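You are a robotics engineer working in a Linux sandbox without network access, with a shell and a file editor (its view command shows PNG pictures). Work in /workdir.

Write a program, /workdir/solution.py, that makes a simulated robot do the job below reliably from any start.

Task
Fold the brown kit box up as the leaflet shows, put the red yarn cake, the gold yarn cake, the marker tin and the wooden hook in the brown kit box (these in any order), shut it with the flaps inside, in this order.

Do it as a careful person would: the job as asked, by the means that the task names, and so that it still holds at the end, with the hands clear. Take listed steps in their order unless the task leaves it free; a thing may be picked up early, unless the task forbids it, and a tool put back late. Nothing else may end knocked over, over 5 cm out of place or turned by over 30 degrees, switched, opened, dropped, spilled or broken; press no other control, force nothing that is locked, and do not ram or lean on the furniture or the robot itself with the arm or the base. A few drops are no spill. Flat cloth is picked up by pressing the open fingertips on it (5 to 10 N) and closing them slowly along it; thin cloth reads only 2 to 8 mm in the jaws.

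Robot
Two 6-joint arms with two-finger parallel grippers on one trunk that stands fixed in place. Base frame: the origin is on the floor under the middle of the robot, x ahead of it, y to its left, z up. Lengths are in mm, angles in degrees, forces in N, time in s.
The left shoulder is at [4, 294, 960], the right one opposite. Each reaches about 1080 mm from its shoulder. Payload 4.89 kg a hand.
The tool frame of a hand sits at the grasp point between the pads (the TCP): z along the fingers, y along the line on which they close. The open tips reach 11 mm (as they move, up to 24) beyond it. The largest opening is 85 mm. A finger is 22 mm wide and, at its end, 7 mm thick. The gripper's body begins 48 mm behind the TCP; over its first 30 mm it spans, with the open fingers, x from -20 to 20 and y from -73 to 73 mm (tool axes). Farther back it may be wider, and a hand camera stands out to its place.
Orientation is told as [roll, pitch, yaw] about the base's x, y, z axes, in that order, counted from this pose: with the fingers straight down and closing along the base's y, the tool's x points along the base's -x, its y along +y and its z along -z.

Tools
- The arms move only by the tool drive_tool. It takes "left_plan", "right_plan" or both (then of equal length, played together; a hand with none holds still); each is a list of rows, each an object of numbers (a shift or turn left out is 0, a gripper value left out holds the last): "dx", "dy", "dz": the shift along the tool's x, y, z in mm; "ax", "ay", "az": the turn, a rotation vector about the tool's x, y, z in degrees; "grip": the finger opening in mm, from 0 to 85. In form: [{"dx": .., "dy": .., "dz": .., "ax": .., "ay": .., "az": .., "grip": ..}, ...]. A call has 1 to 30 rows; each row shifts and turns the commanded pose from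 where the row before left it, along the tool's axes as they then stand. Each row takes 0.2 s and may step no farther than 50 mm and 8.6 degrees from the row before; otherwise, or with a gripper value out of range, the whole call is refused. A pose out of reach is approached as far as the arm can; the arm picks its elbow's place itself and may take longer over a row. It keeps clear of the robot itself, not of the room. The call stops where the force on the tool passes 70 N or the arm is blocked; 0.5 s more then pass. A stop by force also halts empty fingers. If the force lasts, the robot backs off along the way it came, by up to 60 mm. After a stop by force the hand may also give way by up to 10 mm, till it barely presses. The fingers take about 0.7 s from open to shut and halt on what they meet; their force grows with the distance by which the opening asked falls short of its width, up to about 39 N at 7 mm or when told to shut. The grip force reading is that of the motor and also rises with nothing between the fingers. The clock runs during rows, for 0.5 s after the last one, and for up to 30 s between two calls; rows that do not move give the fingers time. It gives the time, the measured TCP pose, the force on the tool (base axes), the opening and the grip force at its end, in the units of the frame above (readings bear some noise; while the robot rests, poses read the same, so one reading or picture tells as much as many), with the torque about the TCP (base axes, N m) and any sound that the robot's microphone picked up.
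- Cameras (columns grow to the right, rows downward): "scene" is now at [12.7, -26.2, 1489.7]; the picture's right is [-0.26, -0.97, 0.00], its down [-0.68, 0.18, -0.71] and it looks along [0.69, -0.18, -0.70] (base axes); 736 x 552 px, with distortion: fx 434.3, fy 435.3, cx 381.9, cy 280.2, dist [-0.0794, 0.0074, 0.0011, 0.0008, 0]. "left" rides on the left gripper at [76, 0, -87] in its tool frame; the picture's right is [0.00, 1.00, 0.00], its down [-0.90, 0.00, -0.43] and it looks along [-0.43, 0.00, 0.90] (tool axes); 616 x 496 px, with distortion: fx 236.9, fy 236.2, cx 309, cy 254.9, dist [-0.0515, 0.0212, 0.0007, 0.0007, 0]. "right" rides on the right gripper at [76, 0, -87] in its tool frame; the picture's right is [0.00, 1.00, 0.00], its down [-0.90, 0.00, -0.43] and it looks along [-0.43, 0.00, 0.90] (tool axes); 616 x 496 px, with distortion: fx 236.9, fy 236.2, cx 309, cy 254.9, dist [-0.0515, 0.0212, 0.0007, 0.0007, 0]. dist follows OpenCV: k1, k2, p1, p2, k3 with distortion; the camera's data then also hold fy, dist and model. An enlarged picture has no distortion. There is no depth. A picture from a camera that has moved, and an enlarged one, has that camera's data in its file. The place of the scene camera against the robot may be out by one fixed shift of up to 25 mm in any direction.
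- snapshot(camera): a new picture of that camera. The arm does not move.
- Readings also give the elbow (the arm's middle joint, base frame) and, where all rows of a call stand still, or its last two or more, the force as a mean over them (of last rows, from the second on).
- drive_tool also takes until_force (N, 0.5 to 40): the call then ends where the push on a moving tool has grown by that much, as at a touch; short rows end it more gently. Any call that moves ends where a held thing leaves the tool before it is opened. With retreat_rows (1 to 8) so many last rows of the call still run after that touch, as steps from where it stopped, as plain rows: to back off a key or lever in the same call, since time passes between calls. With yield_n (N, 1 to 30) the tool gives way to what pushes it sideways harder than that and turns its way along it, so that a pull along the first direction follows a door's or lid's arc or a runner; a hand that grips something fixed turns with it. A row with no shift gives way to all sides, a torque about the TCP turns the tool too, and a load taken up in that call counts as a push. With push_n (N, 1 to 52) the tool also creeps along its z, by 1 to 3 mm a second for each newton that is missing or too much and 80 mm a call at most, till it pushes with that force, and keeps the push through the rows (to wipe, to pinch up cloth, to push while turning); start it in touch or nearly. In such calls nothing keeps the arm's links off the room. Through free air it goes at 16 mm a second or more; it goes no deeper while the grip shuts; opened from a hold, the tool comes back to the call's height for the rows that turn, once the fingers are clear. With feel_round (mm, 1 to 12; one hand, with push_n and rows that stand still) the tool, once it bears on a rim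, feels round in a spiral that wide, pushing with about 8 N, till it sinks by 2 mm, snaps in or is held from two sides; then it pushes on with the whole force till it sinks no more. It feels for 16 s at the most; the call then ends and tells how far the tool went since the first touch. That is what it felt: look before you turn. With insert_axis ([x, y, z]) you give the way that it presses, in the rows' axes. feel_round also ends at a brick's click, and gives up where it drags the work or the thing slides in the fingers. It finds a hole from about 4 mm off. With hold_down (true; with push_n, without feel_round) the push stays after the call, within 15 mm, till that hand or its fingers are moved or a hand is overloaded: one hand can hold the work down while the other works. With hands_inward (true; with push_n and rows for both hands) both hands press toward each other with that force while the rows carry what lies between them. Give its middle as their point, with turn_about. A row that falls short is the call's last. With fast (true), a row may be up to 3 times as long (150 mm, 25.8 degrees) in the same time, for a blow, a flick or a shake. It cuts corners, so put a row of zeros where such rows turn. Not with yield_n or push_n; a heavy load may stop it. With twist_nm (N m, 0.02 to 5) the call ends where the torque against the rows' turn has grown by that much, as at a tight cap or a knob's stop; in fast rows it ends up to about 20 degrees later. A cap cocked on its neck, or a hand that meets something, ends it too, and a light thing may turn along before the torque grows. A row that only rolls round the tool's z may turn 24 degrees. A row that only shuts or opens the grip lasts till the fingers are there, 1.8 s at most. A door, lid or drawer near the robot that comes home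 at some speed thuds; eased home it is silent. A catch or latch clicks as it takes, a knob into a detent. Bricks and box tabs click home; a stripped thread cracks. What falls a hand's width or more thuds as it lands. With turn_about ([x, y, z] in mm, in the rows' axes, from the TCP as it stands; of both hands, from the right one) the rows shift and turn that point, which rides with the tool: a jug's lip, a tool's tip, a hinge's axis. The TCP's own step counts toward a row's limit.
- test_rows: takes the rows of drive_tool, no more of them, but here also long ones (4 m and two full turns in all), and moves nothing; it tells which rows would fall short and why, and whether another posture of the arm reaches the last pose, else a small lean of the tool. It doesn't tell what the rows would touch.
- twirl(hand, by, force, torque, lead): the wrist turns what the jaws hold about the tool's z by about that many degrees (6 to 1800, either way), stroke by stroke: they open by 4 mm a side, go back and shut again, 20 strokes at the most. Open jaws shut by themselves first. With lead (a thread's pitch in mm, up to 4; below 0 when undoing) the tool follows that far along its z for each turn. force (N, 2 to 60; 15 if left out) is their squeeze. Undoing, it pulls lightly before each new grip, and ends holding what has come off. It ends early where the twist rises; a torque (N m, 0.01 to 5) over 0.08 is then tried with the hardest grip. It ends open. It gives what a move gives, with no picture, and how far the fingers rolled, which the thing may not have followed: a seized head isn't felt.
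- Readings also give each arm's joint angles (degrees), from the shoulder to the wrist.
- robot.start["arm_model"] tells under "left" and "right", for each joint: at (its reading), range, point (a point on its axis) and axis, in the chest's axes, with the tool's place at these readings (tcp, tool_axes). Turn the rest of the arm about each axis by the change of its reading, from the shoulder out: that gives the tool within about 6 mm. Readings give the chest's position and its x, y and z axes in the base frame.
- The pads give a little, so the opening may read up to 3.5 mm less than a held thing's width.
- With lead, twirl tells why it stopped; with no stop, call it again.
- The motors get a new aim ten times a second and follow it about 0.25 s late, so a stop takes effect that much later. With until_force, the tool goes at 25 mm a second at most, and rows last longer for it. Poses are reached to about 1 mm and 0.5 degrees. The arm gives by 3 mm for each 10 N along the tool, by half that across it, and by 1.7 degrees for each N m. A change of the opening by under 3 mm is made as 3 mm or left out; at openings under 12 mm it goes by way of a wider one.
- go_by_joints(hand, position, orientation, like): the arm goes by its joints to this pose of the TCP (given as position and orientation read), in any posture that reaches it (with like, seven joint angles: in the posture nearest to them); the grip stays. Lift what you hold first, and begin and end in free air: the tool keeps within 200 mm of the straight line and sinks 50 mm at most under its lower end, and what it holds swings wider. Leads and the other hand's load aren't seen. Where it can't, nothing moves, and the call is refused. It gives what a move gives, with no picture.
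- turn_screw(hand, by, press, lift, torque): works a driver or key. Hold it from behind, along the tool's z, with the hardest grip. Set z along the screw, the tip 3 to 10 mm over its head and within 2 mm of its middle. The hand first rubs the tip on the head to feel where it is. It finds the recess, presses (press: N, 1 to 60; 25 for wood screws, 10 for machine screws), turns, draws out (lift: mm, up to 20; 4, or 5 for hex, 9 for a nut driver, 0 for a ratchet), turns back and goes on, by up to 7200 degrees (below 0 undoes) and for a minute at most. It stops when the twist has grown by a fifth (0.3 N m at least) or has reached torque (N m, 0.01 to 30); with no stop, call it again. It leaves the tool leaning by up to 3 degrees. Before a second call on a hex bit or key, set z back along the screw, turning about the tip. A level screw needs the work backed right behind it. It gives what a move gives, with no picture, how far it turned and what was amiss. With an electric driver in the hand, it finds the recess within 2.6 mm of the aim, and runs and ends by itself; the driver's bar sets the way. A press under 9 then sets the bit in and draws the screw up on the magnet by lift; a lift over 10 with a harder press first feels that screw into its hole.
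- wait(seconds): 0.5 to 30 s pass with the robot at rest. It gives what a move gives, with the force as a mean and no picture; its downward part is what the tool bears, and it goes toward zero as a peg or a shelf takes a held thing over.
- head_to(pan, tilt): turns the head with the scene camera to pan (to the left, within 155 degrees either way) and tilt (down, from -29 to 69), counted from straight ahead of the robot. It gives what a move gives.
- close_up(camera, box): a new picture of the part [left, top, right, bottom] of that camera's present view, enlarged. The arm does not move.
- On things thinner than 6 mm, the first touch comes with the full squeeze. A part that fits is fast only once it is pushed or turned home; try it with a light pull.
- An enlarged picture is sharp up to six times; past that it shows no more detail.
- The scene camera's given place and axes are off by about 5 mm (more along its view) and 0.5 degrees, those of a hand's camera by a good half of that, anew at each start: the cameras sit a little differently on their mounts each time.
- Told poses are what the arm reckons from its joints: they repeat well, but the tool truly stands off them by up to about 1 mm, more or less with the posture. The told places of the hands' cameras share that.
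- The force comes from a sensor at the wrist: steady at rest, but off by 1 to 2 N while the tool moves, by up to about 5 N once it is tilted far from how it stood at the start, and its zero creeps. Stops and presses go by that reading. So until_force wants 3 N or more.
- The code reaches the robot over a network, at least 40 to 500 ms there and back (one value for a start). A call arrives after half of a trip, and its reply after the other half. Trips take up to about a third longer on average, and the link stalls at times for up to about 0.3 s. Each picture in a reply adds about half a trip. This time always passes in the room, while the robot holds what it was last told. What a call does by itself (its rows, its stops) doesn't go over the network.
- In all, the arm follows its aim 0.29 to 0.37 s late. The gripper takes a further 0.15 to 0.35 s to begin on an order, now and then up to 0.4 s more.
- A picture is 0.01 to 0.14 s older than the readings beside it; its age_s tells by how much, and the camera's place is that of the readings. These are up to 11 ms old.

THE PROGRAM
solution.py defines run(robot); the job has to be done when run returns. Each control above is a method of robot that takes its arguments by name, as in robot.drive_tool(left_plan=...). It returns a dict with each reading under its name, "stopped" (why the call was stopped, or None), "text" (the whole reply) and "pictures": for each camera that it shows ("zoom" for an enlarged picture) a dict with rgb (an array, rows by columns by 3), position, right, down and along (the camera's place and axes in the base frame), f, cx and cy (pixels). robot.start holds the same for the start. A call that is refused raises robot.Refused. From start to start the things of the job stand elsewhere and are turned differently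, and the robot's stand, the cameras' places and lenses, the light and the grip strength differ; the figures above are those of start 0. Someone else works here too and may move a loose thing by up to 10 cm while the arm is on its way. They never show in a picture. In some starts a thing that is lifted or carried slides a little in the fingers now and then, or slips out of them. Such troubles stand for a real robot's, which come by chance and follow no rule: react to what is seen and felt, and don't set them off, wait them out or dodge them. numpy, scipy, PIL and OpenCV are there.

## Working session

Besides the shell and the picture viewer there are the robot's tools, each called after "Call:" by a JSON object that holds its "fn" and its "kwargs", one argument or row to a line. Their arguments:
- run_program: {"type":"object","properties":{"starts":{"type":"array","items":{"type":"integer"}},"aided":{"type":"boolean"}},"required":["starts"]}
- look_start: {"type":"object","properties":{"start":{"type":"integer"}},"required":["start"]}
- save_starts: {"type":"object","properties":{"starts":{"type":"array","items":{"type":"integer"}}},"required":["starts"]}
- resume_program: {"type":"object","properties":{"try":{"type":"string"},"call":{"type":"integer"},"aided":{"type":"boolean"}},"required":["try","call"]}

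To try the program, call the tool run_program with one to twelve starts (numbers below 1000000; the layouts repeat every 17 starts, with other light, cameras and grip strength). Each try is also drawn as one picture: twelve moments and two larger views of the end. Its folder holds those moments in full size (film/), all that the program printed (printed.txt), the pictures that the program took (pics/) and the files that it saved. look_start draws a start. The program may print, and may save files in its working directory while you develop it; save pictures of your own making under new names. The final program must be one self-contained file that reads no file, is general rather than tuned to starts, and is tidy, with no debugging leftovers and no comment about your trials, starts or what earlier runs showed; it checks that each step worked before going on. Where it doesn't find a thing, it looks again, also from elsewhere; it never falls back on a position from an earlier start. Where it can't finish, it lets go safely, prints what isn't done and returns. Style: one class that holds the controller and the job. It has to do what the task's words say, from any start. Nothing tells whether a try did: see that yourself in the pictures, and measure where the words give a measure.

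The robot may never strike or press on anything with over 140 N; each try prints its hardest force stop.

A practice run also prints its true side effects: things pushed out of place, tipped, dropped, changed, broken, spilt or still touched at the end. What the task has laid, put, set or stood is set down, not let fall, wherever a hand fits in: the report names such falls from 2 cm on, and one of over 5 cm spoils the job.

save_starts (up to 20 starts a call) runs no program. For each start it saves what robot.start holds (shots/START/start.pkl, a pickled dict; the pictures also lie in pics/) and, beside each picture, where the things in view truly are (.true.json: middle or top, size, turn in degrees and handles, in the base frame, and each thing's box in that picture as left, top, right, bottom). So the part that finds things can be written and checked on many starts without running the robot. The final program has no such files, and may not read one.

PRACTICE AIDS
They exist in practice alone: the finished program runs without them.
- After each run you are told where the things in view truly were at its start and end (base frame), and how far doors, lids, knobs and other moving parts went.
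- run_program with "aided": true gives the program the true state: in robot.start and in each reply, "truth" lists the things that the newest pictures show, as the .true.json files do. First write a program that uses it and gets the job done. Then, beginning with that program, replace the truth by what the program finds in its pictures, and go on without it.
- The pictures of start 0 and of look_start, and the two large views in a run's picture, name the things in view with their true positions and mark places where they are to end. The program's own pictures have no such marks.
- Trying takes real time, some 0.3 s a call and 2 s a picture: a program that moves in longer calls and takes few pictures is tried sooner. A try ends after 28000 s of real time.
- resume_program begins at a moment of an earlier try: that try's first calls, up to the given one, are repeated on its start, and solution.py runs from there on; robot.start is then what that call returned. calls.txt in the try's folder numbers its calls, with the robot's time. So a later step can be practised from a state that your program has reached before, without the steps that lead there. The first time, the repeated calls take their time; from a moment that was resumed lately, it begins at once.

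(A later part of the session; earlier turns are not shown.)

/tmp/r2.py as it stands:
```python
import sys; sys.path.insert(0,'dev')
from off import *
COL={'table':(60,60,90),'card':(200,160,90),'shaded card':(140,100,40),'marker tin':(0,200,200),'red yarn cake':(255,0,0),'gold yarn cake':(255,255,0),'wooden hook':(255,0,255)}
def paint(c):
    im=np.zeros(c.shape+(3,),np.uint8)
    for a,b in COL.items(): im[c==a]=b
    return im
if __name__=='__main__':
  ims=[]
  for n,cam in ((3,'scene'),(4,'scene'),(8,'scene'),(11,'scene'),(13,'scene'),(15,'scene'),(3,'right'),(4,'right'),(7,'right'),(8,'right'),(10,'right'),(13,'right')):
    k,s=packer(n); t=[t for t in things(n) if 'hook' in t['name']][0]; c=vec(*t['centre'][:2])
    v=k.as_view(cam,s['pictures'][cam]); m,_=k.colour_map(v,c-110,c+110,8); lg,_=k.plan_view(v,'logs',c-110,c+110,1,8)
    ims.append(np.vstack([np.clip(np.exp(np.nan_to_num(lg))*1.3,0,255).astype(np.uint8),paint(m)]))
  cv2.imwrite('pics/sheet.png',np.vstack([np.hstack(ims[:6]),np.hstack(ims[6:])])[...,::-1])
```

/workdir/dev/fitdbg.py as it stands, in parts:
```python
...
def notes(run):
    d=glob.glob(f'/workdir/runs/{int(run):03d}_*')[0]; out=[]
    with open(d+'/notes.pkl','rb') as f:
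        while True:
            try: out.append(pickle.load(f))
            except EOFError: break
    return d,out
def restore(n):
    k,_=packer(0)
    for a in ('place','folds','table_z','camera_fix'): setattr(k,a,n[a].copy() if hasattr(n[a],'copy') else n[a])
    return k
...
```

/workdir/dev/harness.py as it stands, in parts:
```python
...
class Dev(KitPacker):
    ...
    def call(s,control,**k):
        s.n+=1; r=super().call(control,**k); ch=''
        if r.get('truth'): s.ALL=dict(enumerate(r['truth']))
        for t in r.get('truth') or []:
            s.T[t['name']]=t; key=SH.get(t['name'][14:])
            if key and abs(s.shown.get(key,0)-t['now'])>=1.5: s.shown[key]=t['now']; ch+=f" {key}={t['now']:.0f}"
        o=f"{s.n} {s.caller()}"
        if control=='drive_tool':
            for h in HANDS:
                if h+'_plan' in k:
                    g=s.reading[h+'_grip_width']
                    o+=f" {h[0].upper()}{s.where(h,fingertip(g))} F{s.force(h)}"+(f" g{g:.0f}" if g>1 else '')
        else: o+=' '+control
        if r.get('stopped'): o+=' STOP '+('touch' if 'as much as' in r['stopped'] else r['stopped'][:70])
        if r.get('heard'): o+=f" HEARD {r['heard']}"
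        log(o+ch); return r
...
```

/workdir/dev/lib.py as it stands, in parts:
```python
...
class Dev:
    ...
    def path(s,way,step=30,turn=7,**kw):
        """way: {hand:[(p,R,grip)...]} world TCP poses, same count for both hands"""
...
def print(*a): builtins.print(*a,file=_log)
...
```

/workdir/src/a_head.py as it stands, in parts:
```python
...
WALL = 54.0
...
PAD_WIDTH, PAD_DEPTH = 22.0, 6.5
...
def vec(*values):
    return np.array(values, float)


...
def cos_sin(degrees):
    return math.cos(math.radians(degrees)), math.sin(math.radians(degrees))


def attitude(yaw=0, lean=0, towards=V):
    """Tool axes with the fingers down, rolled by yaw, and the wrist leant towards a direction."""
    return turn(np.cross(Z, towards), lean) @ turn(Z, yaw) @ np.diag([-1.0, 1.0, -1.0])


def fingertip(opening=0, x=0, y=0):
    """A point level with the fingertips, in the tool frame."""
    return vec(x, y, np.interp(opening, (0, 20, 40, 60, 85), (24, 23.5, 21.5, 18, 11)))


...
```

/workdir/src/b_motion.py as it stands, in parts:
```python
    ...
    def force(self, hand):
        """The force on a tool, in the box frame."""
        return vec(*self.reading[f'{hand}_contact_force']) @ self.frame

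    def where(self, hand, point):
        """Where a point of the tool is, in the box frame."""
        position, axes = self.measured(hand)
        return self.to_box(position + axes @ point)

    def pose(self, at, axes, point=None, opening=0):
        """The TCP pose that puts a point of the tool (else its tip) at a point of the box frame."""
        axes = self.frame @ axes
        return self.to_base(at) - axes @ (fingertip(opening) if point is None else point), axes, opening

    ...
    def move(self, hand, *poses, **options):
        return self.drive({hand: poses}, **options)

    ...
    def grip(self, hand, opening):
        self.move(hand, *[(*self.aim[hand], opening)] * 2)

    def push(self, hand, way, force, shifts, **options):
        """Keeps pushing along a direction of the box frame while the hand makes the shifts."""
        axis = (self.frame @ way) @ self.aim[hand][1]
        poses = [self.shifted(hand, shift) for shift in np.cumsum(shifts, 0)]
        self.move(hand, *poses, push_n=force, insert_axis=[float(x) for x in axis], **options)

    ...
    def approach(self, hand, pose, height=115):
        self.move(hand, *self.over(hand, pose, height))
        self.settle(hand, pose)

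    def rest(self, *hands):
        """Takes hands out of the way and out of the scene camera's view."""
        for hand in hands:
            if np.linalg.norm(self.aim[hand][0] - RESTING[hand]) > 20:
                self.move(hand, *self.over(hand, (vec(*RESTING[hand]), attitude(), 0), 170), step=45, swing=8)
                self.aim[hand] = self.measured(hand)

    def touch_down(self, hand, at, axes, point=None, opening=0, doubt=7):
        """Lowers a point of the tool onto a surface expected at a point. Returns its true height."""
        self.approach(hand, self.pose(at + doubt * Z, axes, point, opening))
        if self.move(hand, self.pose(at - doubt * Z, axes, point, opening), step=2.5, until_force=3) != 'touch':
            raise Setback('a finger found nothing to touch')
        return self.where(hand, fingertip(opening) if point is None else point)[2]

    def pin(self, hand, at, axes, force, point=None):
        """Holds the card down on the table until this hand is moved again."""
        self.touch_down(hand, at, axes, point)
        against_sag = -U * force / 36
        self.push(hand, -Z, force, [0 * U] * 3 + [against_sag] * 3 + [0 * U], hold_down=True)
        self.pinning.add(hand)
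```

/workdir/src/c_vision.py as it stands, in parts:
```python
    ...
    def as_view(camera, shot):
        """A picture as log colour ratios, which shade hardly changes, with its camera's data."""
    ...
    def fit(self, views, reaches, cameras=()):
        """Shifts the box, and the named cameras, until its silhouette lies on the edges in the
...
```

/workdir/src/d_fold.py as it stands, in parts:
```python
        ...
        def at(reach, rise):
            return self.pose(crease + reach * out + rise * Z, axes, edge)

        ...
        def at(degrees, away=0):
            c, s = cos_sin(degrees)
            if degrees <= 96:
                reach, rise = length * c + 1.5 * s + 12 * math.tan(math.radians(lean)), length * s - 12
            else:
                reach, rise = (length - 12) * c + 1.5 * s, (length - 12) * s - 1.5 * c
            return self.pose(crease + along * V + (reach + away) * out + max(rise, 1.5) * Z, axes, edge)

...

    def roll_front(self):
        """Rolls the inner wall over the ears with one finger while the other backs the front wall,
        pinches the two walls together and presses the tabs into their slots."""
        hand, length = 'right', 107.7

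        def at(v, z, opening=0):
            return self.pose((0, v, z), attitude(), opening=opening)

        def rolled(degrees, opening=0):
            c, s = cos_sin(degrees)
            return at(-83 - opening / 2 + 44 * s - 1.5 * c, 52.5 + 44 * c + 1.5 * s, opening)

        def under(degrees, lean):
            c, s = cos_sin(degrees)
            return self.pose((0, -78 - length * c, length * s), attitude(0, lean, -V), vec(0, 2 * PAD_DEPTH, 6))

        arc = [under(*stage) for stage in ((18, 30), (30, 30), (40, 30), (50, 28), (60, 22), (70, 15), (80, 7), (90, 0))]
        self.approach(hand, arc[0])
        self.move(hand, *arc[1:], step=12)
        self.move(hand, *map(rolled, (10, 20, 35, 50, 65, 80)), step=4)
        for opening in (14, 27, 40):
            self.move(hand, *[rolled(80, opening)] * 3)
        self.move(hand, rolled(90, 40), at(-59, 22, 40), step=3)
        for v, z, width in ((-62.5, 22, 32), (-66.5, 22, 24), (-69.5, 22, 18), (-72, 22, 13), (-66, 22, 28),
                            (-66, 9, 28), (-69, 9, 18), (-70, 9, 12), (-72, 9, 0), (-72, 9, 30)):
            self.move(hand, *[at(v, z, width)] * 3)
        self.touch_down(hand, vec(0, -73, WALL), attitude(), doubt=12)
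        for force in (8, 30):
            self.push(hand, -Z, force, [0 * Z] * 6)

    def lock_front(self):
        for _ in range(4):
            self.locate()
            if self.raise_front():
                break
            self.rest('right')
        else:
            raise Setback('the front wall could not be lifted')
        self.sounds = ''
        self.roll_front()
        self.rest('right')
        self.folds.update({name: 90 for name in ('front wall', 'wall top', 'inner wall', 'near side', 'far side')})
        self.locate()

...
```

```bash
cd /workdir; for s in 0 2 3 4; do ./pr 46_$s | grep -E "^==|FIT|SPOT" | sed -E 's/ call .*//; s/place\[[^]]*\] //; s/scene\[.*//' | tr '\n' ';' | sed 's/==/\n==/g'; echo; done
```

```text
== find_blank; FIT 0.95 moved[-21.9 -7.5 2.5] err[-9.9 -10.5 -0.5] ;
== square_up; FIT 0.99 moved[1.4 0.7 -0.1] err[-8.5 -9.8 -0.6] ; FIT 0.99 moved[14.9 1.6 -6.] err[-8.7 -9.1 0.]; FIT 0.98 moved[-1.7 0.9 -1.6] err[-8.3 -8.9 -0.6]; FIT 0.98 moved[1.3 1.1 -0.1] err[-8.3 -8.7 -0.1];
== calibrate; FIT 0.72 moved[9.3 8.9 0.2] err[1. 0.2 0.1] left[2.3 -0.9 -0.1 -0.3 0.2 0.1]; FIT 0.77 moved[0.1 -0. -0.] err[1.1 0.2 0.1] ;
== fold_sides; FIT 0.87 moved[0.2 0. 0.1] err[1.3 0.2 0.2]; FIT 0.78 moved[-0.1 0. -0.4] err[0.2 0.2 -0.3]; FIT 0.61 moved[-0.9 0.3 0.1] err[-0.8 0.5 -0.1];
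== fold_ears; FIT 0.80 moved[0.3 0.1 0.2] err[0.5 0.6 0.]; FIT 0.58 moved[0.5 -0.4 -0.] err[1. 0.2 0.];
== lock_front; FIT 0.69 moved[0.5 0.1 0.1] err[1.6 0.4 0.1]; FIT 0.43 moved[-1.5 0.1 -0.2] err[0.1 -0.5 -0.1];
== crease_lid; FIT 0.57 moved[-0.4 0.6 0.1] err[-0.4 0.1 -0.]; FIT 0.49 moved[-0.1 0.8 0.1] err[-0.4 0.9 0.1]; FIT 0.57 moved[0.2 0.2 -0.1] err[-0.2 1. 0.];
== raise_lid; FIT 0.61 moved[-0.3 0.4 0.3] err[-0.6 1.4 0.3]; FIT 0.41 moved[-0.5 9.7 0.1] err[-1.1 11.1 0.4];
== pack_items; SPOT scene marker tin [851.6 -471.4] box[178.7 -541.9] h-28 err[1.6 -2.4]; SPOT right marker tin [849.4 -469.8] box[176.5 -540.2] h3 err[-0.6 -0.8]; FIT 0.41 moved[0.1 0. 0.] err[-1. 11.1 0.5]; SPOT right marker tin ; SPOT scene red yarn cake [645. -375.9] box[-27.6 -444.8] h-29 err[2. -1.9]; SPOT right red yarn cake [643.7 -374.2] box[-28.9 -443.1] h11 err[0.7 -0.2]; FIT 0.34 moved[-0.1 0.4 0.2] err[-1.1 11.5 0.6]; FIT 0.19 moved[-4.1 2.4 1.7] err[0.9 -15.6 10.4];

== find_blank; FIT 0.91 moved[-17.5 -1.5 -0.2] err[-6.5 15.5 -0.2] ;
== square_up; FIT 0.99 moved[-0.6 -1.9 0.1] err[-7.2 13.6 -0.1] ; FIT 0.43 moved[4.1 -29.9 2.9] err[-6.9 16.7 -0.1]; FIT 0.89 moved[-1.4 -5.1 0.] err[-7.4 13.5 0.]; FIT 0.87 moved[0.5 1.1 -0.2] err[-7.5 13.7 -0.2];
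== calibrate; FIT 0.62 moved[9.5 -15.2 -0.2] err[2. -1.5 -0.3] left[1.1 0. -1.8 0.1 0.3 0.2]; FIT 0.66 moved[0.1 -0.1 -0.] err[2.1 -1.6 -0.4] ;
== fold_sides; FIT 0.78 moved[-0.2 0. -0.] err[1.9 -1.6 -0.4]; FIT 0.77 moved[0.6 0.2 -0.3] err[1.5 -1.4 -0.7];
== fold_ears; FIT 0.65 moved[-1. 0.1 -0.] err[0.5 -1.2 -0.7]; FIT 0.57 moved[-0.1 -0.4 0.1] err[0.4 -1.6 -0.6];
== lock_front; FIT 0.71 moved[0.6 0.3 0.2] err[1.1 -1.4 -0.4]; FIT 0.75 moved[-0.7 0.1 -0.3] err[0.3 -1.3 -0.7];
== crease_lid; FIT 0.66 moved[-0.5 0.3 0.1] err[-0.1 -1. -0.6]; FIT 0.66 moved[0.2 -0.3 0.1] err[0. -2.3 -0.6]; FIT 0.67 moved[-0.1 0.2 -0.] err[-0.1 -2.1 -0.6];
== raise_lid; FIT 0.81 moved[-0.2 0.3 0.3] err[-0.3 -1.7 -0.4]; FIT 0.86 moved[0. -0.8 0.5] err[-0.3 -2.6 0.1];
== pack_items; SPOT scene marker tin [687.8 -293.7] box[-33.9 -401.1] h-19 err[0.8 -2.7]; SPOT right marker tin [691.8 -288.1] box[-29.9 -395.4] h19 err[4.8 2.9]; SPOT scene marker tin [662.7 -349.2] box[-59.2 -456.4] h-24 err[0.7 -3.2]; SPOT right marker tin [667.3 -344.] box[-54.5 -451.2] h15 err[5.3 2.]; FIT 0.90 moved[0.1 -0. -0.1] err[-0.2 -2.6 0.1]; SPOT right marker tin ; SPOT scene red yarn cake [1002.8 -281.2] box[281.5 -388.9] h-14 err[4.8 -4.2]; SPOT right red yarn cake [1006.6 -274.] box[285.3 -381.8] h12 err[8.6 3.]; FIT 0.91 moved[-0.1 0. -0.] err[-0.3 -2.6 0.1]; SPOT right red yarn cake [667.1 92.5] box[-53.6 -14.8] h-7 err[6.1 0.5]; SPOT scene gold yarn cake [822.6 -308.6] box[101.3 -416.2] h-19 err[2.6 -3.6]; SPOT right gold yarn cake [825.5 -302.7] box[104.2 -410.2] h20 err[5.5 2.3]; FIT 0.87 moved[0.1 -0.2 0.1] err[-0.1 -2.8 0.1]; SPOT right gold yarn cake [779.7 95.] box[58.8 -12.4] h3 err[11.7 1.]; SPOT scene wooden hook [707.5 -459.3] box[-14.8 -566.5] h-85 err[-0.5 21.7] yaw-87.0; SPOT right wooden hook [710.8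 -454.5] box[-11.4 -561.7] h-86 err[2.8 26.5] yaw-87.0; FIT 0.90 moved[0.2 0.3 -0.] err[0.1 -2.4 0.1]; SPOT right wooden hook [693.7 146.8] box[-27.3 39.3] h-2 err[-28.3 0.8] yaw0.0;
== shut_lid; FIT 0.88 moved[-0. 0. -0.1] err[0. -2.4 0.1]; FIT 0.82 moved[0. 4.2 -0.] err[0.1 -1.2 0.];

== find_blank; FIT 0.96 moved[0.5 7. -1.6] err[19.5 -2. 0.4] ;
== square_up; FIT 0.98 moved[-0.7 -1.3 0.] err[18.8 -3.3 0.4] ; FIT 0.08 moved[8.1 -13.6 0.5] err[1.9 12.1 -4.5]; FIT 0.99 moved[-1.6 -0. 0.3] err[18.4 -4. -0.2]; FIT 0.97 moved[-0.2 0.5 0.3] err[17.6 -3.8 0.3];
== calibrate; FIT 0.75 moved[-18.4 2.8 -0.] err[-0.8 -1. 0.3] left[-0.3 1. -4.9 0.1 -0.1 -0.]; FIT 0.80 moved[0.1 0. 0.] err[-0.7 -0.9 0.3] ;
== fold_sides; FIT 0.86 moved[-0. -0. 0.1] err[-0.8 -1. 0.4]; FIT 0.84 moved[0.2 0.2 -0.4] err[-1.5 -0.8 -0.];
== fold_ears; FIT 0.85 moved[-0.9 0.2 0.2] err[-1.4 -0.6 0.2]; FIT 0.62 moved[0.8 -0.3 0.] err[-0.6 -0.9 0.2];
== lock_front; FIT 0.77 moved[0.2 0.2 0.1] err[-0.3 -0.8 0.3]; FIT 0.75 moved[-0.6 -0.4 -0.1] err[-0.9 -1.2 0.2];
== crease_lid; FIT 0.65 moved[-0.4 0.1 -0.] err[-1.3 -1. 0.2]; FIT 0.64 moved[-0. -0.4 0.1] err[-1.4 -1.4 0.2]; FIT 0.67 moved[0.3 0.4 0.1] err[-1.1 -1. 0.3];
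== raise_lid; FIT 0.81 moved[-0.5 0. 0.1] err[-1.5 -1. 0.4]; FIT 0.72 moved[-0.2 1.5 0.5] err[-0.8 0.5 0.9];
== pack_items; SPOT scene marker tin [893.5 -311.5] box[217.6 -424.5] h-17 err[1.5 -3.5]; SPOT right marker tin [896.6 -310.1] box[220.7 -423.1] h11 err[4.6 -2.1]; FIT 0.74 moved[-0.2 -0.2 0.] err[-1. 0.3 0.9]; SPOT right marker tin ; SPOT scene red yarn cake [694.6 -238.4] box[20. -348.] h-19 err[0.6 -2.4]; SPOT right red yarn cake [699.2 -236.7] box[24.7 -346.4] h19 err[5.2 -0.7]; FIT 0.74 moved[0.2 -0. 0.] err[-0.8 0.2 0.9]; SPOT right red yarn cake [618.2 92.4] box[-51.3 -16.] h-10 err[6.2 -2.6]; SPOT scene gold yarn cake [869.6 -403.8] box[192.1 -516.2] h-24 err[1.6 -3.8]; SPOT right gold yarn cake [872.6 -401.8] box[195.2 -514.2] h3 err[4.6 -1.8]; SPOT scene gold yarn cake [845.3 -350.2] box[168.7 -462.2] h-21 err[2.3 -3.2]; SPOT right gold yarn cake [848.3 -348.3] box[171.7 -460.4] h7 err[5.3 -1.3]; FIT 0.74 moved[-0. 0.1 0.] err[-0.8 0.3 0.9]; SPOT right gold yarn cake [726.9 94.3] box[57.5 -16.] h-3 err[9.9 -1.7]; SPOT scene wooden hook [782.7 -396.2] box[105.3 -507.3] h81 err[-3.3 -29.2] yaw80.0; SPOT right wooden hook [785. -394.1] box[107.6 -505.2] h80 err[-1. -27.1] yaw80.0; FIT 0.73 moved[0.1 0. -0.] err[-0.8 0.4 0.9]; SPOT right wooden hook ;
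== shut_lid; FIT 0.71 moved[-0. 0.1 -0.] err[-0.8 0.5 0.9]; FIT 0.70 moved[0. 0.4 0.] err[-0.8 0.9 0.9]; FIT 0.94 moved[0.8 -6.2 -1.] err[-0.9 -0.3 -0.1];
== <lambda>;

== find_blank; FIT 0.97 moved[-7.5 -1.1 0.7] err[-5.5 -6.1 -0.3] ;
== square_up; FIT 0.99 moved[-0.8 -0.1 -0.] err[-6.3 -6.2 -0.4] ; FIT 0.39 moved[11.1 -20.1 3.3] err[-7.1 10.7 0.3]; FIT 0.98 moved[-4.1 -0.9 0.1] err[-6.1 -5.9 0.4]; FIT 0.99 moved[-1.3 -2.4 -0.1] err[-6.4 -5.6 -0.1];
== calibrate; FIT 0.77 moved[7.4 5.4 0.3] err[0.9 -0.2 0.1] left[1.2 1.4 1.2 -0.1 -0.1 -0.]; FIT 0.81 moved[0.1 -0. 0.] err[1.1 -0.2 0.1] ;
== fold_sides; FIT 0.86 moved[0. 0.1 0.1] err[1.1 -0.1 0.2]; FIT 0.84 moved[0.7 -0.2 -0.5] err[0.7 -0.3 -0.3];
== fold_ears; FIT 0.84 moved[-1.2 0.2 0.2] err[0.5 -0.1 -0.1]; FIT 0.58 moved[0.3 -0.6 -0.] err[0.9 -0.7 -0.1];
== lock_front; FIT 0.72 moved[0.5 0.1 0.1] err[1.4 -0.6 0.]; FIT 0.72 moved[-0.7 -0.3 -0.1] err[0.6 -0.9 -0.1];
== crease_lid; FIT 0.66 moved[-0.3 0.6 0.1] err[0.4 -0.2 -0.]; FIT 0.64 moved[-0.2 -0.6 -0.1] err[0.1 -0.8 -0.1]; FIT 0.66 moved[0.3 0.3 -0.1] err[0.4 -0.5 -0.1];
== raise_lid; FIT 0.81 moved[-0.5 0.1 0.2] err[1. -0.5 0.]; FIT 0.90 moved[-0.6 -0.1 0.2] err[0.3 -0.5 0.2];
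== pack_items; SPOT scene marker tin [619.6 -507.7] box[-50.7 -511.] h-39 err[2.6 -2.7]; SPOT right marker tin [617.7 -505.4] box[-52.5 -508.7] h-3 err[0.7 -0.4]; FIT 0.90 moved[0.1 0. 0.] err[0.5 -0.5 0.2]; SPOT right marker tin ; SPOT scene red yarn cake [718.5 -473.9] box[48.1 -477.6] h-34 err[3.5 -1.9]; SPOT right red yarn cake [716.3 -471.4] box[45.9 -475.1] h-1 err[1.3 0.6]; FIT 0.90 moved[0. -0.1 0.] err[0.5 -0.6 0.2]; SPOT right red yarn cake [616.4 -10.5] box[-52.1 -13.7] h-5 err[1.4 -0.5]; SPOT scene gold yarn cake [658.4 -397.5] box[-11.7 -400.9] h-32 err[2.4 -2.5]; SPOT right gold yarn cake [656.3 -395.2] box[-13.9 -398.5] h6 err[0.3 -0.2]; FIT 0.90 moved[0. 0.1 -0.] err[0.5 -0.4 0.2]; SPOT right gold yarn cake [725.6 -10.3] box[57. -14.1] h-1 err[6.6 -0.3]; SPOT scene wooden hook [812.9 -504.4] box[142.3 -508.5] h87 err[5.9 23.6] yaw-95.0; SPOT right wooden hook [808.2 -501.5] box[137.7 -505.6] h85 err[1.2 26.5] yaw-95.0; FIT 0.89 moved[0. 0. 0.] err[0.5 -0.4 0.2]; SPOT right wooden hook ;
== shut_lid; FIT 0.90 moved[-0. -0. 0.] err[0.5 -0.5 0.3]; FIT 0.90 moved[-0. 0.5 -0.1] err[0.5 0. 0.2]; FIT 0.96 moved[-0.4 -7.1 0.1] err[0.1 -0.1 0.3];
== <lambda>;
```

```bash
cd /workdir; ./lg fold_sides 46_0 | sed -n '1,/== fold_ears/p'; for s in 3 4; do ./lg shut_lid 46_$s | grep -E "pin"; done
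```

```text
== fold_sides call 58 t=117 
62 touch_down<pin R[0.1 -36.2 9.] F[0.4 -0.4 0.9] STOP touch
63 push<pin R[0.1 -36.2 8.8] F[-0.7 -2. 34.6]
 FIT 0.87 place[671.3 57.2 0.2] moved[0.2 0. 0.1] err[1.3 0.2 0.2]
69 break_crease<fold_up L[-161.3 -0.1 -2.6] F[-0. -0.7 0.2]
70 push<break_crease L[-159.4 -0.4 -2.9] F[-11.9 -1. 2.4]
71 push<break_crease L[-153.3 -0. 21.5] F[-8.4 -0.4 -0.7] LS=29
72 break_crease<fold_up L[-128.7 -0.3 45.4] F[-3.7 -0.6 -1.] LS=68
73 break_crease<fold_up L[-158.3 -0.7 68.] F[0.3 0.3 -0.2] LS=32
77 bend<fold_up L[-77.7 0.1 27.7] F[-9.6 1.4 6.8] LS=141 LF=-11 LB=-11
78 bend<fold_up wait LS=142 LF=-17 LB=-17
79 bend<fold_up L[-141.5 0. 29.2] F[0.6 -0.1 -0.2] LS=82 LB=-5 LF=-5
 FIT 0.78 place[671.2 57.2 -0.3] moved[-0.1 0. -0.4] err[0.2 0.2 -0.3]
85 touch_down<break_crease L[166.4 -0. 1.4] F[-0.4 0.6 1.8] STOP touch
86 break_crease<fold_up L[160.8 0.6 1.4] F[-0.9 0.8 2.9]
87 push<break_crease L[158.3 0. 1.5] F[10.2 0.4 1.2]
88 push<break_crease L[152. 0.5 26.] F[8. 0.3 -1.2] RS=29
89 break_crease<fold_up L[128.1 -0.4 46.2] F[0.4 0.2 -0.6] RS=23
90 break_crease<fold_up L[157.4 -0.7 66.4] F[0.3 0.3 -0.8]
 FIT 0.61 place[670.2 57.5 -0.1] moved[-0.9 0.3 0.1] err[-0.8 0.5 -0.1]
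96 touch_down<break_crease L[166.2 0.1 1.6] F[1.4 -0.1 1.3] STOP touch
97 break_crease<fold_up L[160.9 -0.3 1.4] F[1.2 0. 1.1]
98 push<break_crease L[156.3 0.4 2.8] F[8.2 0.8 1.9] RS=25
99 push<break_crease L[141. 0.3 26.] F[3.6 -0.5 -1.3] RS=53
100 break_crease<fold_up L[124. 0.3 40.2] F[4.1 -0.1 -1.6] RS=74
101 break_crease<fold_up L[155.2 -0.1 66.7] F[0.4 0.1 -0.4] RS=35
105 bend<fold_up L[78.5 -0.4 28.9] F[9.7 -1.2 4.1] RS=139 RF=-7 RB=-7
106 bend<fold_up wait RS=140 RF=-12 RB=-12
107 bend<fold_up L[141.8 -0.2 29.7] F[0. -0.3 -0.1] RS=81 RF=-1 RB=-1
== fold_ears call 107 t=227 LS=82 LF=-5 LB=-5 RS=81 RF=-1 RB=-1
333 touch_down<pin R[-0.4 -82. 50.1] F[0.9 0.4 0.5] STOP touch
334 push<pin R[0.3 -82.4 48.6] F[1.2 -2.7 14.1]
322 touch_down<pin R[-0.3 -81.6 49.2] F[-1.2 -0.7 0.3] STOP touch
323 push<pin R[1.2 -82.8 47.1] F[-0. -2.3 13.8]
```

```bash
cd /workdir; cat dev/off.py dev/fitdbg.py; cat /tmp/r3.py; ./pr 46_4 | sed -n '/== pack_items/,/== shut/p' | grep -E "grip<|carry|pick<" | cut -c1-120
```

```text
import pickle,json,glob,sys,time,numpy as np,cv2,types
np.set_printoptions(precision=1,suppress=True,linewidth=200)
ns={}
parts=sorted(glob.glob('/workdir/src/*.py'))
exec(compile(''.join(open(p).read() for p in parts),'src','exec'),ns)
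globals().update({k:v for k,v in ns.items() if not k.startswith('__')})
if not hasattr(KitPacker,'measured'): KitPacker.measured=lambda s,h:None
def packer(n=0):
    s=pickle.load(open(f'/workdir/shots/{n}/start.pkl','rb'))
    return KitPacker(types.SimpleNamespace(start=s)),s
def things(n):
    T=[]
    for f in glob.glob(f'/workdir/shots/{n}/pics/*.true.json'): T+=json.load(open(f))['things']
    return T
def load(path):
    j=json.load(open(path[:-4]+'.json')); j={k:(np.array(v) if isinstance(v,list) else v) for k,v in j.items()}
    j['rgb']=cv2.imread(path)[...,::-1].copy(); return j
def overlay(k,view,rgb,s=1):
    im=cv2.resize(rgb,None,fx=s,fy=s,interpolation=cv2.INTER_CUBIC)
    p,n,d=k.outline(view)
    for x,y in k.pixels(view,k.rays(view,k.to_base(p))): cv2.circle(im,(int((x+.5)*s*16-8),int((y+.5)*s*16-8)),12,(255,0,0),-1,cv2.LINE_AA,4)
    return im
"""fitdbg run idx... : draws the edges found for the idx-th FIT notes"""
import sys; sys.path.insert(0,'/workdir/dev')
from off import *
def notes(run):
    d=glob.glob(f'/workdir/runs/{int(run):03d}_*')[0]; out=[]
    with open(d+'/notes.pkl','rb') as f:
        while True:
            try: out.append(pickle.load(f))
            except EOFError: break
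    return d,out
def restore(n):
    k,_=packer(0)
    for a in ('place','folds','table_z','camera_fix'): setattr(k,a,n[a].copy() if hasattr(n[a],'copy') else n[a])
    return k
def picof(d,n):
    fs=sorted(glob.glob(d+'/pics/*_zoom.png')+glob.glob(d+'/pics/*_scene.png'))
    return fs
if __name__=='__main__':
    d,N=notes(sys.argv[1])
    for i,n in enumerate(N): print(i,n['n'],n['who'],round(n['share'],2))
    print([f.split('/')[-1] for f in picof(d,None)])
import sys; sys.path.insert(0,'/workdir/dev'); sys.path.insert(0,'/tmp')
from fitdbg import *
from r2 import paint
np.set_printoptions(precision=2)
d,N=notes(sys.argv[1]); ims=[]
for n in N:
    if n['kind']=='spot' and abs(n['args'][2][0]-n['args'][1][0]-190)<1:
        k=restore(n); k.table_corner=n['table_corner']; cam,shot=n['shots'][0]; v=k.as_view(cam,shot); name,low,high,_=n['args']
        m,_=k.colour_map(v,low-25,high+25,10)
        ims.append(np.hstack([shot['rgb'],cv2.resize(paint(m),(496,496),interpolation=0)]))
        bare,_=k.plan_view(v,'tints',k.table_corner+(20,-950),k.table_corner+(470,-380),5); tab=np.nanmedian(bare.reshape(-1,2),0)
        for nm,p in (('tin',(0,-12,22)),('red',(-52,-28,35)),('gold',(52,-28,35)),('hook',(26,38,17)),('floor',(-30,20,3)),('floor2',(-75,-50,3)),('wall',(0,-66,30))):
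            g=k.to_base(vec(*p)+np.array([[(i,j,0) for i in range(-3,4)] for j in range(-3,4)]))
            print(nm,np.median(k.sample(v,'tints',k.rays(v,g)).reshape(-1,2),0)-tab,round(float(np.median(k.sample(v,'light',k.rays(v,g)))),1),end=' ')
        print()
cv2.imwrite('pics/sheet.png',cv2.resize(np.vstack([np.hstack(ims[:2]),np.hstack(ims[2:4])]),None,fx=.75,fy=.75)[...,::-1])
247 pick<pack R[-51.6 -512.4 121.5] F[-0.1 -0.2 0.] g85
252 pick<pack R[-52. -508.5 7.6] F[0.2 0.3 0.4] g64
253 grip<pick R[-52.1 -508.4 3.3] F[-0.1 -0.2 0.7] g42
254 carry<put R[0.4 -189.9 48.] F[0.4 -0.4 -0.1] g42
256 carry<put R[-0.5 -23.8 70.6] F[-0. -0.7 -0.4] g42
257 carry<put R[0.1 -24. 6.1] F[0.5 -0.2 1.7] g42 STOP touch
258 grip<let_go R[0.1 -24.1 7.9] F[0.1 -0.3 0.3] g52
265 pick<pack R[47.4 -479.4 127.7] F[0.1 -0.5 -0.2] g85
270 pick<pack R[46.5 -475.4 17.5] F[0.2 0.2 0.5] g69
271 grip<pick R[46.5 -475.2 12.7] F[0. 0.3 0.6] g47
272 carry<put R[-51.8 -189.4 56.5] F[-0. -0.6 -0.1] g47
274 carry<put R[-51.6 -13.5 79.6] F[0.7 -0.6 0.] g47
275 carry<put R[-51.3 -13.5 15.6] F[0.3 -0.1 1.5] g47 STOP touch
276 grip<let_go R[-51.4 -13.5 17.5] F[-0.2 -0.5 0.4] g58
283 pick<pack R[-11.1 -402.3 130.4] F[0.1 -0.6 0.4] g85
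288 pick<pack R[-13.8 -398.7 16.4] F[0.1 -0.1 1.1] g69
289 grip<pick R[-13.9 -398.8 11.4] F[0.1 0.2 0.9] g47
290 carry<put R[52. -190.5 55.4] F[0.1 -0.7 0.] g47
292 carry<put R[50.8 -13.7 78.4] F[-0.1 -0.3 -0.1] g47
293 carry<put R[51.3 -13.8 14.6] F[0.4 -0.3 1.5] g47 STOP touch
294 grip<let_go R[51.3 -13.6 16.5] F[0.2 -0.4 0.7] g58
301 pick<pack R[142.2 -512.5 120.3] F[-0. -0.6 0.4] g85
306 pick<pack R[136.1 -518.7 4.6] F[0.2 0.2 0.4] g38
307 grip<pick R[136.1 -518.6 2.7] F[0.2 -0.1 0.7] g16
308 carry<put R[12.3 -190.2 46.6] F[-0.6 -0.2 0.2] g16
310 carry<put R[13.2 37.9 70.1] F[0.2 -0.7 -0.1] g16
311 carry<put R[12.8 38.3 5.7] F[0.5 -0.1 1.2] g16 STOP touch
312 grip<let_go R[12.8 38.3 6.4] F[0.7 -0.3 0.3] g26
```

```bash
cd /workdir; python3 - <<'EOF'
import re
s=open('dev/fitdbg.py').read()
s=s.replace("""    d=glob.glob(f'/workdir/runs/{int(run):03d}_*')[0]; out=[]""","""    r,_,st=str(run).partition('_'); d=glob.glob(f'/workdir/runs/{int(r):03d}_start{st or "*"}')[0]; out=[]""")
open('dev/fitdbg.py','w').write(s)
s=open('mk').read()
s=s.replace("""d=glob.glob(f'/workdir/runs/{int(a[0]):03d}_*')[0];""","""r,_,st=a[0].partition('_'); d=glob.glob(f'/workdir/runs/{int(r):03d}_start{st or "*"}')[0];""")
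open('mk','w').write(s)
EOF
cat > /tmp/h1.py <<'EOF'
import sys; sys.path.insert(0,'/workdir/dev')
from fitdbg import *
def score(n,folds):
    k=restore(n); k.folds=folds; cam,shot=n['shots'][0]; v=k.as_view(cam,shot)
    return k.fit([v],(6,3))
for run in sys.argv[1:]:
    d,N=notes(run); N=[n for n in N if n['kind']=='fit']; print(run)
    for a,b in zip(N,N[1:]):
        ch=[x for x in b['folds'] if abs(b['folds'][x]-a['folds'].get(x,0))>15]
        if not ch: continue
        groups=[[x] for x in ch] if 'ear' in ch[0] else [ch]
        for g in groups:
            old={**b['folds'],**{x:a['folds'].get(x,0) for x in g}}
            new={**a['folds'],**{x:b['folds'][x] for x in g}}
            print(f"  {g[0]:16s} after: new {score(b,b['folds']):.2f} old {score(b,old):.2f} | before: new {score(a,new):.2f} old {score(a,a['folds']):.2f}")
EOF
python3 /tmp/h1.py 46_0 46_3 46_4
```

```text
46_0
  near side        after: new 0.78 old 0.65 | before: new 0.73 old 0.87
  far side         after: new 0.80 old 0.60 | before: new 0.62 old 0.61
  near back ear    after: new 0.58 old 0.58 | before: new 0.80 old 0.80
  far back ear     after: new 0.58 old 0.57 | before: new 0.76 old 0.80
  near front ear   after: new 0.68 old 0.69 | before: new 0.58 old 0.58
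  far front ear    after: new 0.68 old 0.68 | before: new 0.57 old 0.58
  front wall       after: new 0.43 old 0.35 | before: new 0.52 old 0.68
  flap             after: new 0.48 old 0.45 | before: new 0.33 old 0.58
  near wing        after: new 0.57 old 0.47 | before: new 0.44 old 0.48
  far wing         after: new 0.61 old 0.58 | before: new 0.51 old 0.57
  back wall        after: new 0.41 old 0.22 | before: new 0.19 old 0.61
46_3
  near side        after: new 0.84 old 0.64 | before: new 0.73 old 0.86
  far side         after: new 0.85 old 0.68 | before: new 0.68 old 0.84
  near back ear    after: new 0.62 old 0.62 | before: new 0.85 old 0.85
  far back ear     after: new 0.62 old 0.60 | before: new 0.80 old 0.85
  near front ear   after: new 0.77 old 0.77 | before: new 0.62 old 0.62
  far front ear    after: new 0.77 old 0.71 | before: new 0.61 old 0.62
  front wall       after: new 0.75 old 0.49 | before: new 0.55 old 0.77
  flap             after: new 0.64 old 0.57 | before: new 0.49 old 0.65
  near wing        after: new 0.67 old 0.55 | before: new 0.56 old 0.64
  far wing         after: new 0.81 old 0.78 | before: new 0.64 old 0.67
  back wall        after: new 0.73 old 0.48 | before: new 0.37 old 0.81
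  flap             after: new 0.94 old 0.45 | before: new 0.65 old 0.70
46_4
  near side        after: new 0.84 old 0.64 | before: new 0.73 old 0.87
  far side         after: new 0.84 old 0.67 | before: new 0.67 old 0.84
  near back ear    after: new 0.58 old 0.58 | before: new 0.84 old 0.84
  far back ear     after: new 0.58 old 0.57 | before: new 0.79 old 0.84
  near front ear   after: new 0.72 old 0.72 | before: new 0.58 old 0.58
  far front ear    after: new 0.72 old 0.67 | before: new 0.54 old 0.58
  front wall       after: new 0.72 old 0.47 | before: new 0.51 old 0.72
  flap             after: new 0.64 old 0.47 | before: new 0.46 old 0.66
  near wing        after: new 0.66 old 0.54 | before: new 0.55 old 0.64
  far wing         after: new 0.81 old 0.76 | before: new 0.62 old 0.66
  back wall        after: new 0.90 old 0.49 | before: new 0.36 old 0.81
  flap             after: new 0.96 old 0.44 | before: new 0.69 old 0.90
```

```bash
cd /workdir; for s in 3 4; do ./pr 46_$s | grep -E "^[0-9]+ (bend|fold_ear|raise_lid)" | grep -v wait | sed -E 's/<[a-z_]*//' | cut -c1-90; done | head -70
```

```text
67 bend L[-76.8 0.2 27.7] F[-6.9 0.4 7.5] LS=140 LF=-8 LB=-8
69 bend L[-141.8 0.4 29.] F[0.2 0.4 0.2] LS=81 LF=-1 LB=-1
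84 bend L[78.6 -0.1 28.8] F[8.3 0.5 4.9] RS=139 RF=-7 RB=-7
86 bend L[141.2 -0.2 28.6] F[-0.5 0.5 0.] RS=81 RF=-1 RB=-1
92 fold_ear L[-70.8 33.1 12.3] F[0.3 1. -0.5] LB=163 LS=78
94 fold_ear L[-59.2 104.8 35.8] F[0.2 0.5 -0.4] LB=92
98 fold_ear L[70.5 32.4 12.1] F[-0.4 1.1 -0.1] RB=161 RS=78
100 fold_ear L[58.7 103.9 36.8] F[-0.6 0.1 -0.5] RB=90
112 fold_ear R[-70.4 -31.9 10.9] F[-0.4 0. 0.2] LF=163
114 fold_ear R[-57.4 -103.4 35.3] F[-0.3 -0.1 -0.3] LF=93
118 fold_ear R[70.4 -32.5 12.8] F[-0.8 -0.7 0.1] RF=160
120 fold_ear R[58.5 -104.4 36.7] F[-0.3 0.7 0.6] RF=90
124 bend R[109.9 -45.4 43.3] F[4.4 0.3 -0.1] RS=92
125 bend R[144.3 -44.9 30.8] F[-0.8 0.1 0.5] RS=81
129 bend R[-107. -44.9 40.6] F[-1.7 0.4 -0.4] LS=92
130 bend R[-142.5 -45. 29.1] F[-0.1 -0.2 0.9] LS=82
195 bend L[0.5 271.5 32.3] F[0.3 4.1 -0.4] FL=111
197 bend L[0.7 310.6 23.4] F[-0.1 0.2 -0.1] FL=61
211 bend L[-69.8 215.6 7.8] F[-0.6 1.4 3.3] LW=171
213 bend L[-132.1 215.6 23.5] F[0. 0.7 0.2] LW=98
228 bend L[71.7 215.1 7.9] F[-0.4 0.2 3.5] RW=171
230 bend L[133.1 214.6 23.4] F[-0.5 -0.1 -0.1] RW=99
241 raise_lid L[-0.5 261.1 -21.8] F[-0. -1.9 0.5]
242 raise_lid L[-0.7 54.1 153.2] F[0.3 1.5 -0.1] LID=17 BW=90
244 raise_lid L[-0.5 327.6 73.] F[-0.3 -1.8 -0.1] BW=42
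66 bend L[-77.9 -0.8 28.1] F[-6.6 0. 7.7] LS=140 LF=-9 LB=-9
68 bend L[-142.1 -0.8 28.7] F[1.3 0.4 0.] LS=82 LF=-1 LB=-1
83 bend L[77.2 0.2 29.1] F[5.2 0.9 5.6] RS=137 RF=-4 RB=-4
85 bend L[141.7 -0.2 29.2] F[0.8 0.3 -0.2] RS=80 RF=-1 RB=-1
91 fold_ear L[-71.8 32.1 12.2] F[1.1 0.2 -0.1] LB=163 LS=78
93 fold_ear L[-59.3 104.7 35.5] F[0.2 -0.2 0.2] LB=93
97 fold_ear L[70.9 32.5 12.1] F[0.1 0.7 0.2] RB=162 RS=77
99 fold_ear L[58.7 104.7 36.] F[0.7 0. -0.2] RB=93
111 fold_ear R[-71.4 -32.6 12.2] F[0.4 -0.7 -0.3] LF=161
113 fold_ear R[-59. -104.3 36.1] F[-0. 0.6 -0.2] LF=92
117 fold_ear R[70.3 -32.6 11.7] F[-0.9 -0.7 0.2] RF=162
119 fold_ear R[58.1 -105.1 35.9] F[-0.1 0.4 -0.4] RF=93
123 bend R[109. -44.7 42.7] F[1.8 -0.8 -0.8] RS=91
124 bend R[143.9 -45.1 30.7] F[-0.2 -0. -0.4] RS=81
128 bend R[-108.5 -45.4 40.8] F[-8.1 -1.1 1.4] LS=92
129 bend R[-141.2 -44.8 29.5] F[0.5 -0.4 0.2] LS=82
193 bend L[-0.2 272. 32.1] F[0.7 4.3 -0.5] FL=110
195 bend L[-0.1 310.4 22.5] F[0.8 0.3 0.1] FL=62
209 bend L[-70.8 215.4 7.5] F[1.4 -0.9 3.2] LW=172
211 bend L[-132.4 215.7 23.7] F[1.2 0.1 0.] LW=100
226 bend L[71.4 214.5 9.2] F[0.3 1.4 3.7] RW=169
228 bend L[132.7 214.9 24.3] F[0.2 0.2 -0.3] RW=98
239 raise_lid L[0.1 261. -21.4] F[0.3 0.4 0.3]
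240 raise_lid L[-0.3 54.1 153.5] F[0.9 2.2 0.7] LID=17 BW=91
242 raise_lid L[-0. 328.2 73.7] F[0.5 0.2 0.2] BW=42
```

```bash
cd /workdir; python3 - <<'EOF'
s=open('src/d_fold.py').read()
old=s[s.index("        def rolled(degrees, opening=0):"):s.index("        def under(degrees, lean):")]
new='''        def rolled(degrees, reach, opening=0):
            c, s = cos_sin(degrees)
            return at(-83 - opening / 2 + reach * s - 1.5 * c, 52.5 + reach * c + 1.5 * s, opening)

'''
s=s.replace(old,new)
old=s[s.index("        self.move(hand, *map(rolled, (10, 20"):s.index("        self.touch_down(hand, vec(0, -73, WALL)")]
new='''        for stage in ((10, 44), (20, 40), (35, 30), (50, 25), (65, 25), (80, 25)):
            self.move(hand, rolled(*stage), step=4)
        for opening in (11, 22):
            self.move(hand, *[rolled(80, 25, opening)] * 3)
        for z in (52, 47, 42, 36, 30, 22):
            self.move(hand, at(-68, z, 22), step=3)
        for v, z, width in ((-69.5, 22, 18), (-72, 22, 13), (-66, 22, 28),
                            (-66, 9, 28), (-69, 9, 18), (-70, 9, 12), (-72, 9, 0), (-72, 9, 30)):
            self.move(hand, *[at(v, z, width)] * 3)
'''
s=s.replace(old,new)
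open('src/d_fold.py','w').write(s)
s=open('dev/harness.py').read()
s=s.replace("        else: o+=' '+control\n","        else: o+=' '+control+(' L%s R%s'%(s.force('left'),s.force('right')) if control=='wait' else '')\n")
open('dev/harness.py','w').write(s)
EOF
./mk 46_0 lock_front --last lock_front
```

```text
046_start0 call 151
```

Call:
{"fn": "resume_program", "kwargs": {
  "try": "046_start0",
  "call": 151,
  "aided": true
}}

```text
start 0: the program ran to its end; ended at 419 s after 53 calls; force stops 0; side effects: kit box is still touched; picture: runs/047_start0/film.png
truly, at the start (base frame, mm): brown kit box middle [763.0, 13.0, 741.0], turned -21.0 degrees; yarn cake middle [643.0, -374.0, 756.0], turned 25.0 degrees; brown kit box inside top [764.0, 14.0, 743.0], turned -21.0 degrees; yarn cake middle [705.0, -465.0, 756.0], turned -159.0 degrees; marker tin middle [850.0, -469.0, 749.0], turned -123.0 degrees; wooden hook middle [761.0, -231.0, 748.0], turned 21.0 degrees; brown kit box left side middle [649.0, 57.0, 741.0], turned to 0.0 degrees (shut 90.0, open 0.0); brown kit box left front ear middle [612.0, -38.0, 741.0], turned to -0.0 degrees (shut 90.0, open 0.0); brown kit box left back ear middle [687.0, 152.0, 741.0], turned to 0.0 degrees (shut 90.0, open 0.0); brown kit box front wall middle [726.0, -83.0, 741.0], turned to -0.0 degrees (shut 90.0, open 0.0); brown kit box wall top middle [715.0, -110.0, 741.0], turned to -0.0 degrees (shut 90.0, open 0.0); brown kit box inner wall middle [705.0, -136.0, 741.0], turned to -0.0 degrees (shut 90.0, open 0.0); brown kit box back wall middle [800.0, 108.0, 741.0], turned to -0.0 degrees (shut 90.0, open 0.0); brown kit box left lid wing middle [733.0, 242.0, 741.0], turned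 to 0.0 degrees (shut 90.0, open 0.0); brown kit box lid middle [836.0, 198.0, 741.0], turned to 0.0 degrees (shut 90.0, open 0.0)
truly, at the end (base frame, mm): brown kit box middle [670.0, 58.0, 741.0], turned 0.0 degrees; yarn cake middle [643.0, -374.0, 756.0], turned 25.0 degrees; brown kit box inside top [670.0, 59.0, 743.0], turned 0.0 degrees; yarn cake middle [705.0, -465.0, 756.0], turned -159.0 degrees; marker tin middle [850.0, -469.0, 749.0], turned -123.0 degrees; wooden hook middle [761.0, -231.0, 748.0], turned 21.0 degrees; brown kit box back wall middle [670.0, 160.0, 742.0], turned to 0.5 degrees (shut 90.0, open 0.0); brown kit box left back ear middle [598.0, 131.0, 770.0], turned to 89.9 degrees (shut 90.0, open 0.0); brown kit box right back ear middle [742.0, 131.0, 771.0], turned to 90.9 degrees (shut 90.0, open 0.0); brown kit box left side middle [571.0, 57.0, 767.0], turned to 82.4 degrees (shut 90.0, open 0.0); brown kit box right side middle [771.0, 58.0, 767.0], turned to 81.3 degrees (shut 90.0, open 0.0); brown kit box front wall middle [671.0, -34.0, 762.0], turned to 52.9 degrees (shut 90.0, open 0.0); brown kit box right front ear middle [742.0, -15.0, 771.0], turned to 90.5 degrees (shut 90.0, open 0.0); brown kit box left front ear middle [600.0, -17.0, 771.0], turned to 87.5 degrees (shut 90.0, open 0.0); brown kit box lid middle [669.0, 257.0, 742.0], turned to -0.6 degrees (shut 90.0, open 0.0); brown kit box inner wall middle [671.0, -38.0, 812.0], turned to 2.5 degrees (shut 90.0, open 0.0)
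truly, parts that move: brown kit box left side turns from 90 (shut) to 0 (open) degrees: 0 at the start, 0 to 142.5 on the way, 82.4 at the end; brown kit box left front ear turns from 90 (shut) to 0 (open) degrees: -0 at the start, -17.4 to 159.9 on the way, 87.5 at the end; brown kit box left back ear turns from 90 (shut) to 0 (open) degrees: 0 at the start, -17.4 to 160.5 on the way, 89.9 at the end; brown kit box front wall turns from 90 (shut) to 0 (open) degrees: -0 at the start, -0.1 to 93.1 on the way, 52.9 at the end; brown kit box wall top turns from 90 (shut) to 0 (open) degrees: -0 at the start, -0.3 to 97.4 on the way, 95.8 at the end; brown kit box inner wall turns from 90 (shut) to 0 (open) degrees: -0 at the start, -0 to 14.7 on the way, 2.5 at the end; brown kit box back wall turns from 90 (shut) to 0 (open) degrees: -0 at the start, -0.1 to 0.5 on the way, 0.5 at the end; brown kit box left lid wing turns from 90 (shut) to 0 (open) degrees: 0 at the start, 0 to 0.8 on the way, 0.6 at the end
```

```bash
cd /workdir; ./lg lock_front | grep -E "roll_front|FIT|FAIL"
```

```text
 FIT 0.69 place[671.6 57.5 0.1] moved[0.6 0.2 0.1] err[1.6 0.5 0.1]
174 roll_front<lock_front R[0.6 -91.1 90.3] F[0.1 -1.9 0.2] IW=4 WT=5 FW=85
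175 roll_front<lock_front R[0.6 -77.2 96.9] F[0.6 -1.9 0.2] IW=6 WT=7 FW=91 LF=91
176 roll_front<lock_front R[0.1 -70.9 91.6] F[-0.1 -1.8 2.7] IW=9 WT=10 RF=96 LF=97
177 roll_front<lock_front R[0.3 -67.3 80.5] F[0.7 -3.3 5.5] IW=12 WT=15 FW=93 RF=108 LF=112
178 roll_front<lock_front R[0.4 -64.8 73.3] F[-1.1 -2.7 6.4] WT=24 RF=110 LF=114
179 roll_front<lock_front R[0.5 -60.8 68.9] F[0.1 -2.1 8.7] WT=34
180 roll_front<lock_front R[0.2 -57.6 62.4] F[-1.4 0.4 8.9] WT=53 RF=107 LF=108
181 roll_front<lock_front R[0.2 -63.3 62.1] F[-1.1 0. 6.7] g11 IW=10 WT=58
182 roll_front<lock_front R[-0. -68.8 61.7] F[1. -0.3 7.4] g22
183 roll_front<lock_front R[0.1 -66.6 58.7] F[-3. 0.9 14.8] g22 WT=66 RF=109
184 roll_front<lock_front R[0.3 -66.7 53.2] F[-1.4 1.2 10.2] g22 WT=84 FW=91 RS=90 LS=90
185 roll_front<lock_front R[0.4 -65.3 51.] F[-3.8 3.1 18.] g23 WT=88 RS=92 LS=91
186 roll_front<lock_front R[0.4 -65. 50.4] F[-5.7 2.4 27.6] g24
187 roll_front<lock_front R[0.5 -64.5 50.] F[-8.6 1. 39.4] g25 LF=107
188 roll_front<lock_front R[0.6 -63.8 49.1] F[-11.2 2.4 53.1] g28 RF=107
189 roll_front<lock_front R[0.5 -64.5 49.1] F[-10.9 3.4 52.5] g26 IW=12
190 roll_front<lock_front R[0.6 -66.7 50.4] F[-12. 3.3 55.9] g18 IW=14 RF=105 LF=105
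191 roll_front<lock_front R[0.5 -60.5 42.9] F[-4.8 8.4 39.6] g38 RF=104
192 roll_front<lock_front R[1.9 -67.2 17.3] F[0.8 -5.1 16.8] g37 WT=96 IW=10 RF=96 LF=96
193 roll_front<lock_front R[1.9 -67.5 17.] F[3.3 2.1 13.7] g37 FW=89 RF=90 LF=90
194 roll_front<lock_front R[2. -67.8 17.3] F[3.5 2.9 12.8] g37
195 roll_front<lock_front R[2.1 -69. 16.8] F[2.4 5.5 11.6] g37 FW=87 IW=12
196 roll_front<lock_front R[2.1 -69.1 16.3] F[1.4 6. 12.5] g37
200 touch_down<roll_front R[-0. -73.2 53.9] F[-1.3 -0.7 2.8] g39 STOP touch WT=88 FW=64
201 push<roll_front R[-0.1 -73. 49.6] F[0.1 -0.7 4.3] g39 FW=67 RF=96 LF=93
202 push<roll_front R[0.1 -73.1 31.] F[-0.3 -0.8 10.] g64 IW=7 WT=96 FW=61 RF=93 LF=90 LS=86 RS=85
 FIT 0.45 place[670.1 57.8 -0.] moved[-1.6 0.3 -0.1] err[0.1 -0.2 -0.]
```

```bash
cd /workdir; python3 - <<'EOF'
s=open('src/d_fold.py').read()
old=s[s.index("    def roll_front(self):"):s.index("    def lock_front(self):")]
new='''    def roll_front(self):
        """Rolls the inner wall over the ears with one finger while the other backs the front wall,
        then pinches the two walls together."""
        hand, length, u = 'right', 107.7, -20

        def at(v, z, opening=0):
            return self.pose((u, v, z), attitude(), opening=opening)

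        def rolled(degrees, opening=0):
            c, s = cos_sin(degrees)
            return at(-83 - opening / 2 + 44 * s - 1.5 * c, 52.5 + 44 * c + 1.5 * s, opening)

        def under(degrees, lean):
            c, s = cos_sin(degrees)
            return self.pose((u, -78 - length * c, length * s), attitude(0, lean, -V), vec(0, 2 * PAD_DEPTH, 6))

        arc = [under(*stage) for stage in ((18, 30), (30, 30), (40, 30), (50, 28), (60, 22), (70, 15), (80, 7), (90, 0))]
        self.approach(hand, arc[0])
        self.move(hand, *arc[1:], step=12)
        self.move(hand, *map(rolled, (10, 20, 35, 50, 65, 80)), step=4)
        for opening in (14, 27, 40):
            self.move(hand, *[rolled(80, opening)] * 3)
        self.move(hand, rolled(90, 40), at(-59, 22, 40), step=3)
        for v, z, width in ((-62.5, 22, 32), (-66.5, 22, 24), (-69.5, 22, 18), (-72, 22, 13), (-66, 22, 28),
                            (-66, 9, 28), (-69, 9, 18), (-70, 9, 12), (-72, 9, 0), (-71.5, 9, 14)):
            self.move(hand, *[at(v, z, width)] * 3)

    def press_tabs(self):
        """Presses the rolled wall down while its foot is pinched, so that the tabs find their slots.
        Returns whether they clicked home."""
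        edge = fingertip(y=PAD_DEPTH)
        self.pin('left', vec(78, -71, WALL + 2), attitude(0, 45, V), 25, edge)
        for opening in (0, 30):
            self.grip('right', opening)
        self.push('left', -Z, 35, [0 * Z] * 6)
        return 'click' in self.sounds and self.where('left', edge)[2] < WALL + 2

'''
s=s.replace(old,new)
s=s.replace("""        self.roll_front()
        self.rest('right')
""","""        self.roll_front()
        self.press_tabs()
        self.rest('left', 'right')
""")
open('src/d_fold.py','w').write(s)
EOF
./mk 46_0 lock_front --last lock_front
```

```text
046_start0 call 151
```

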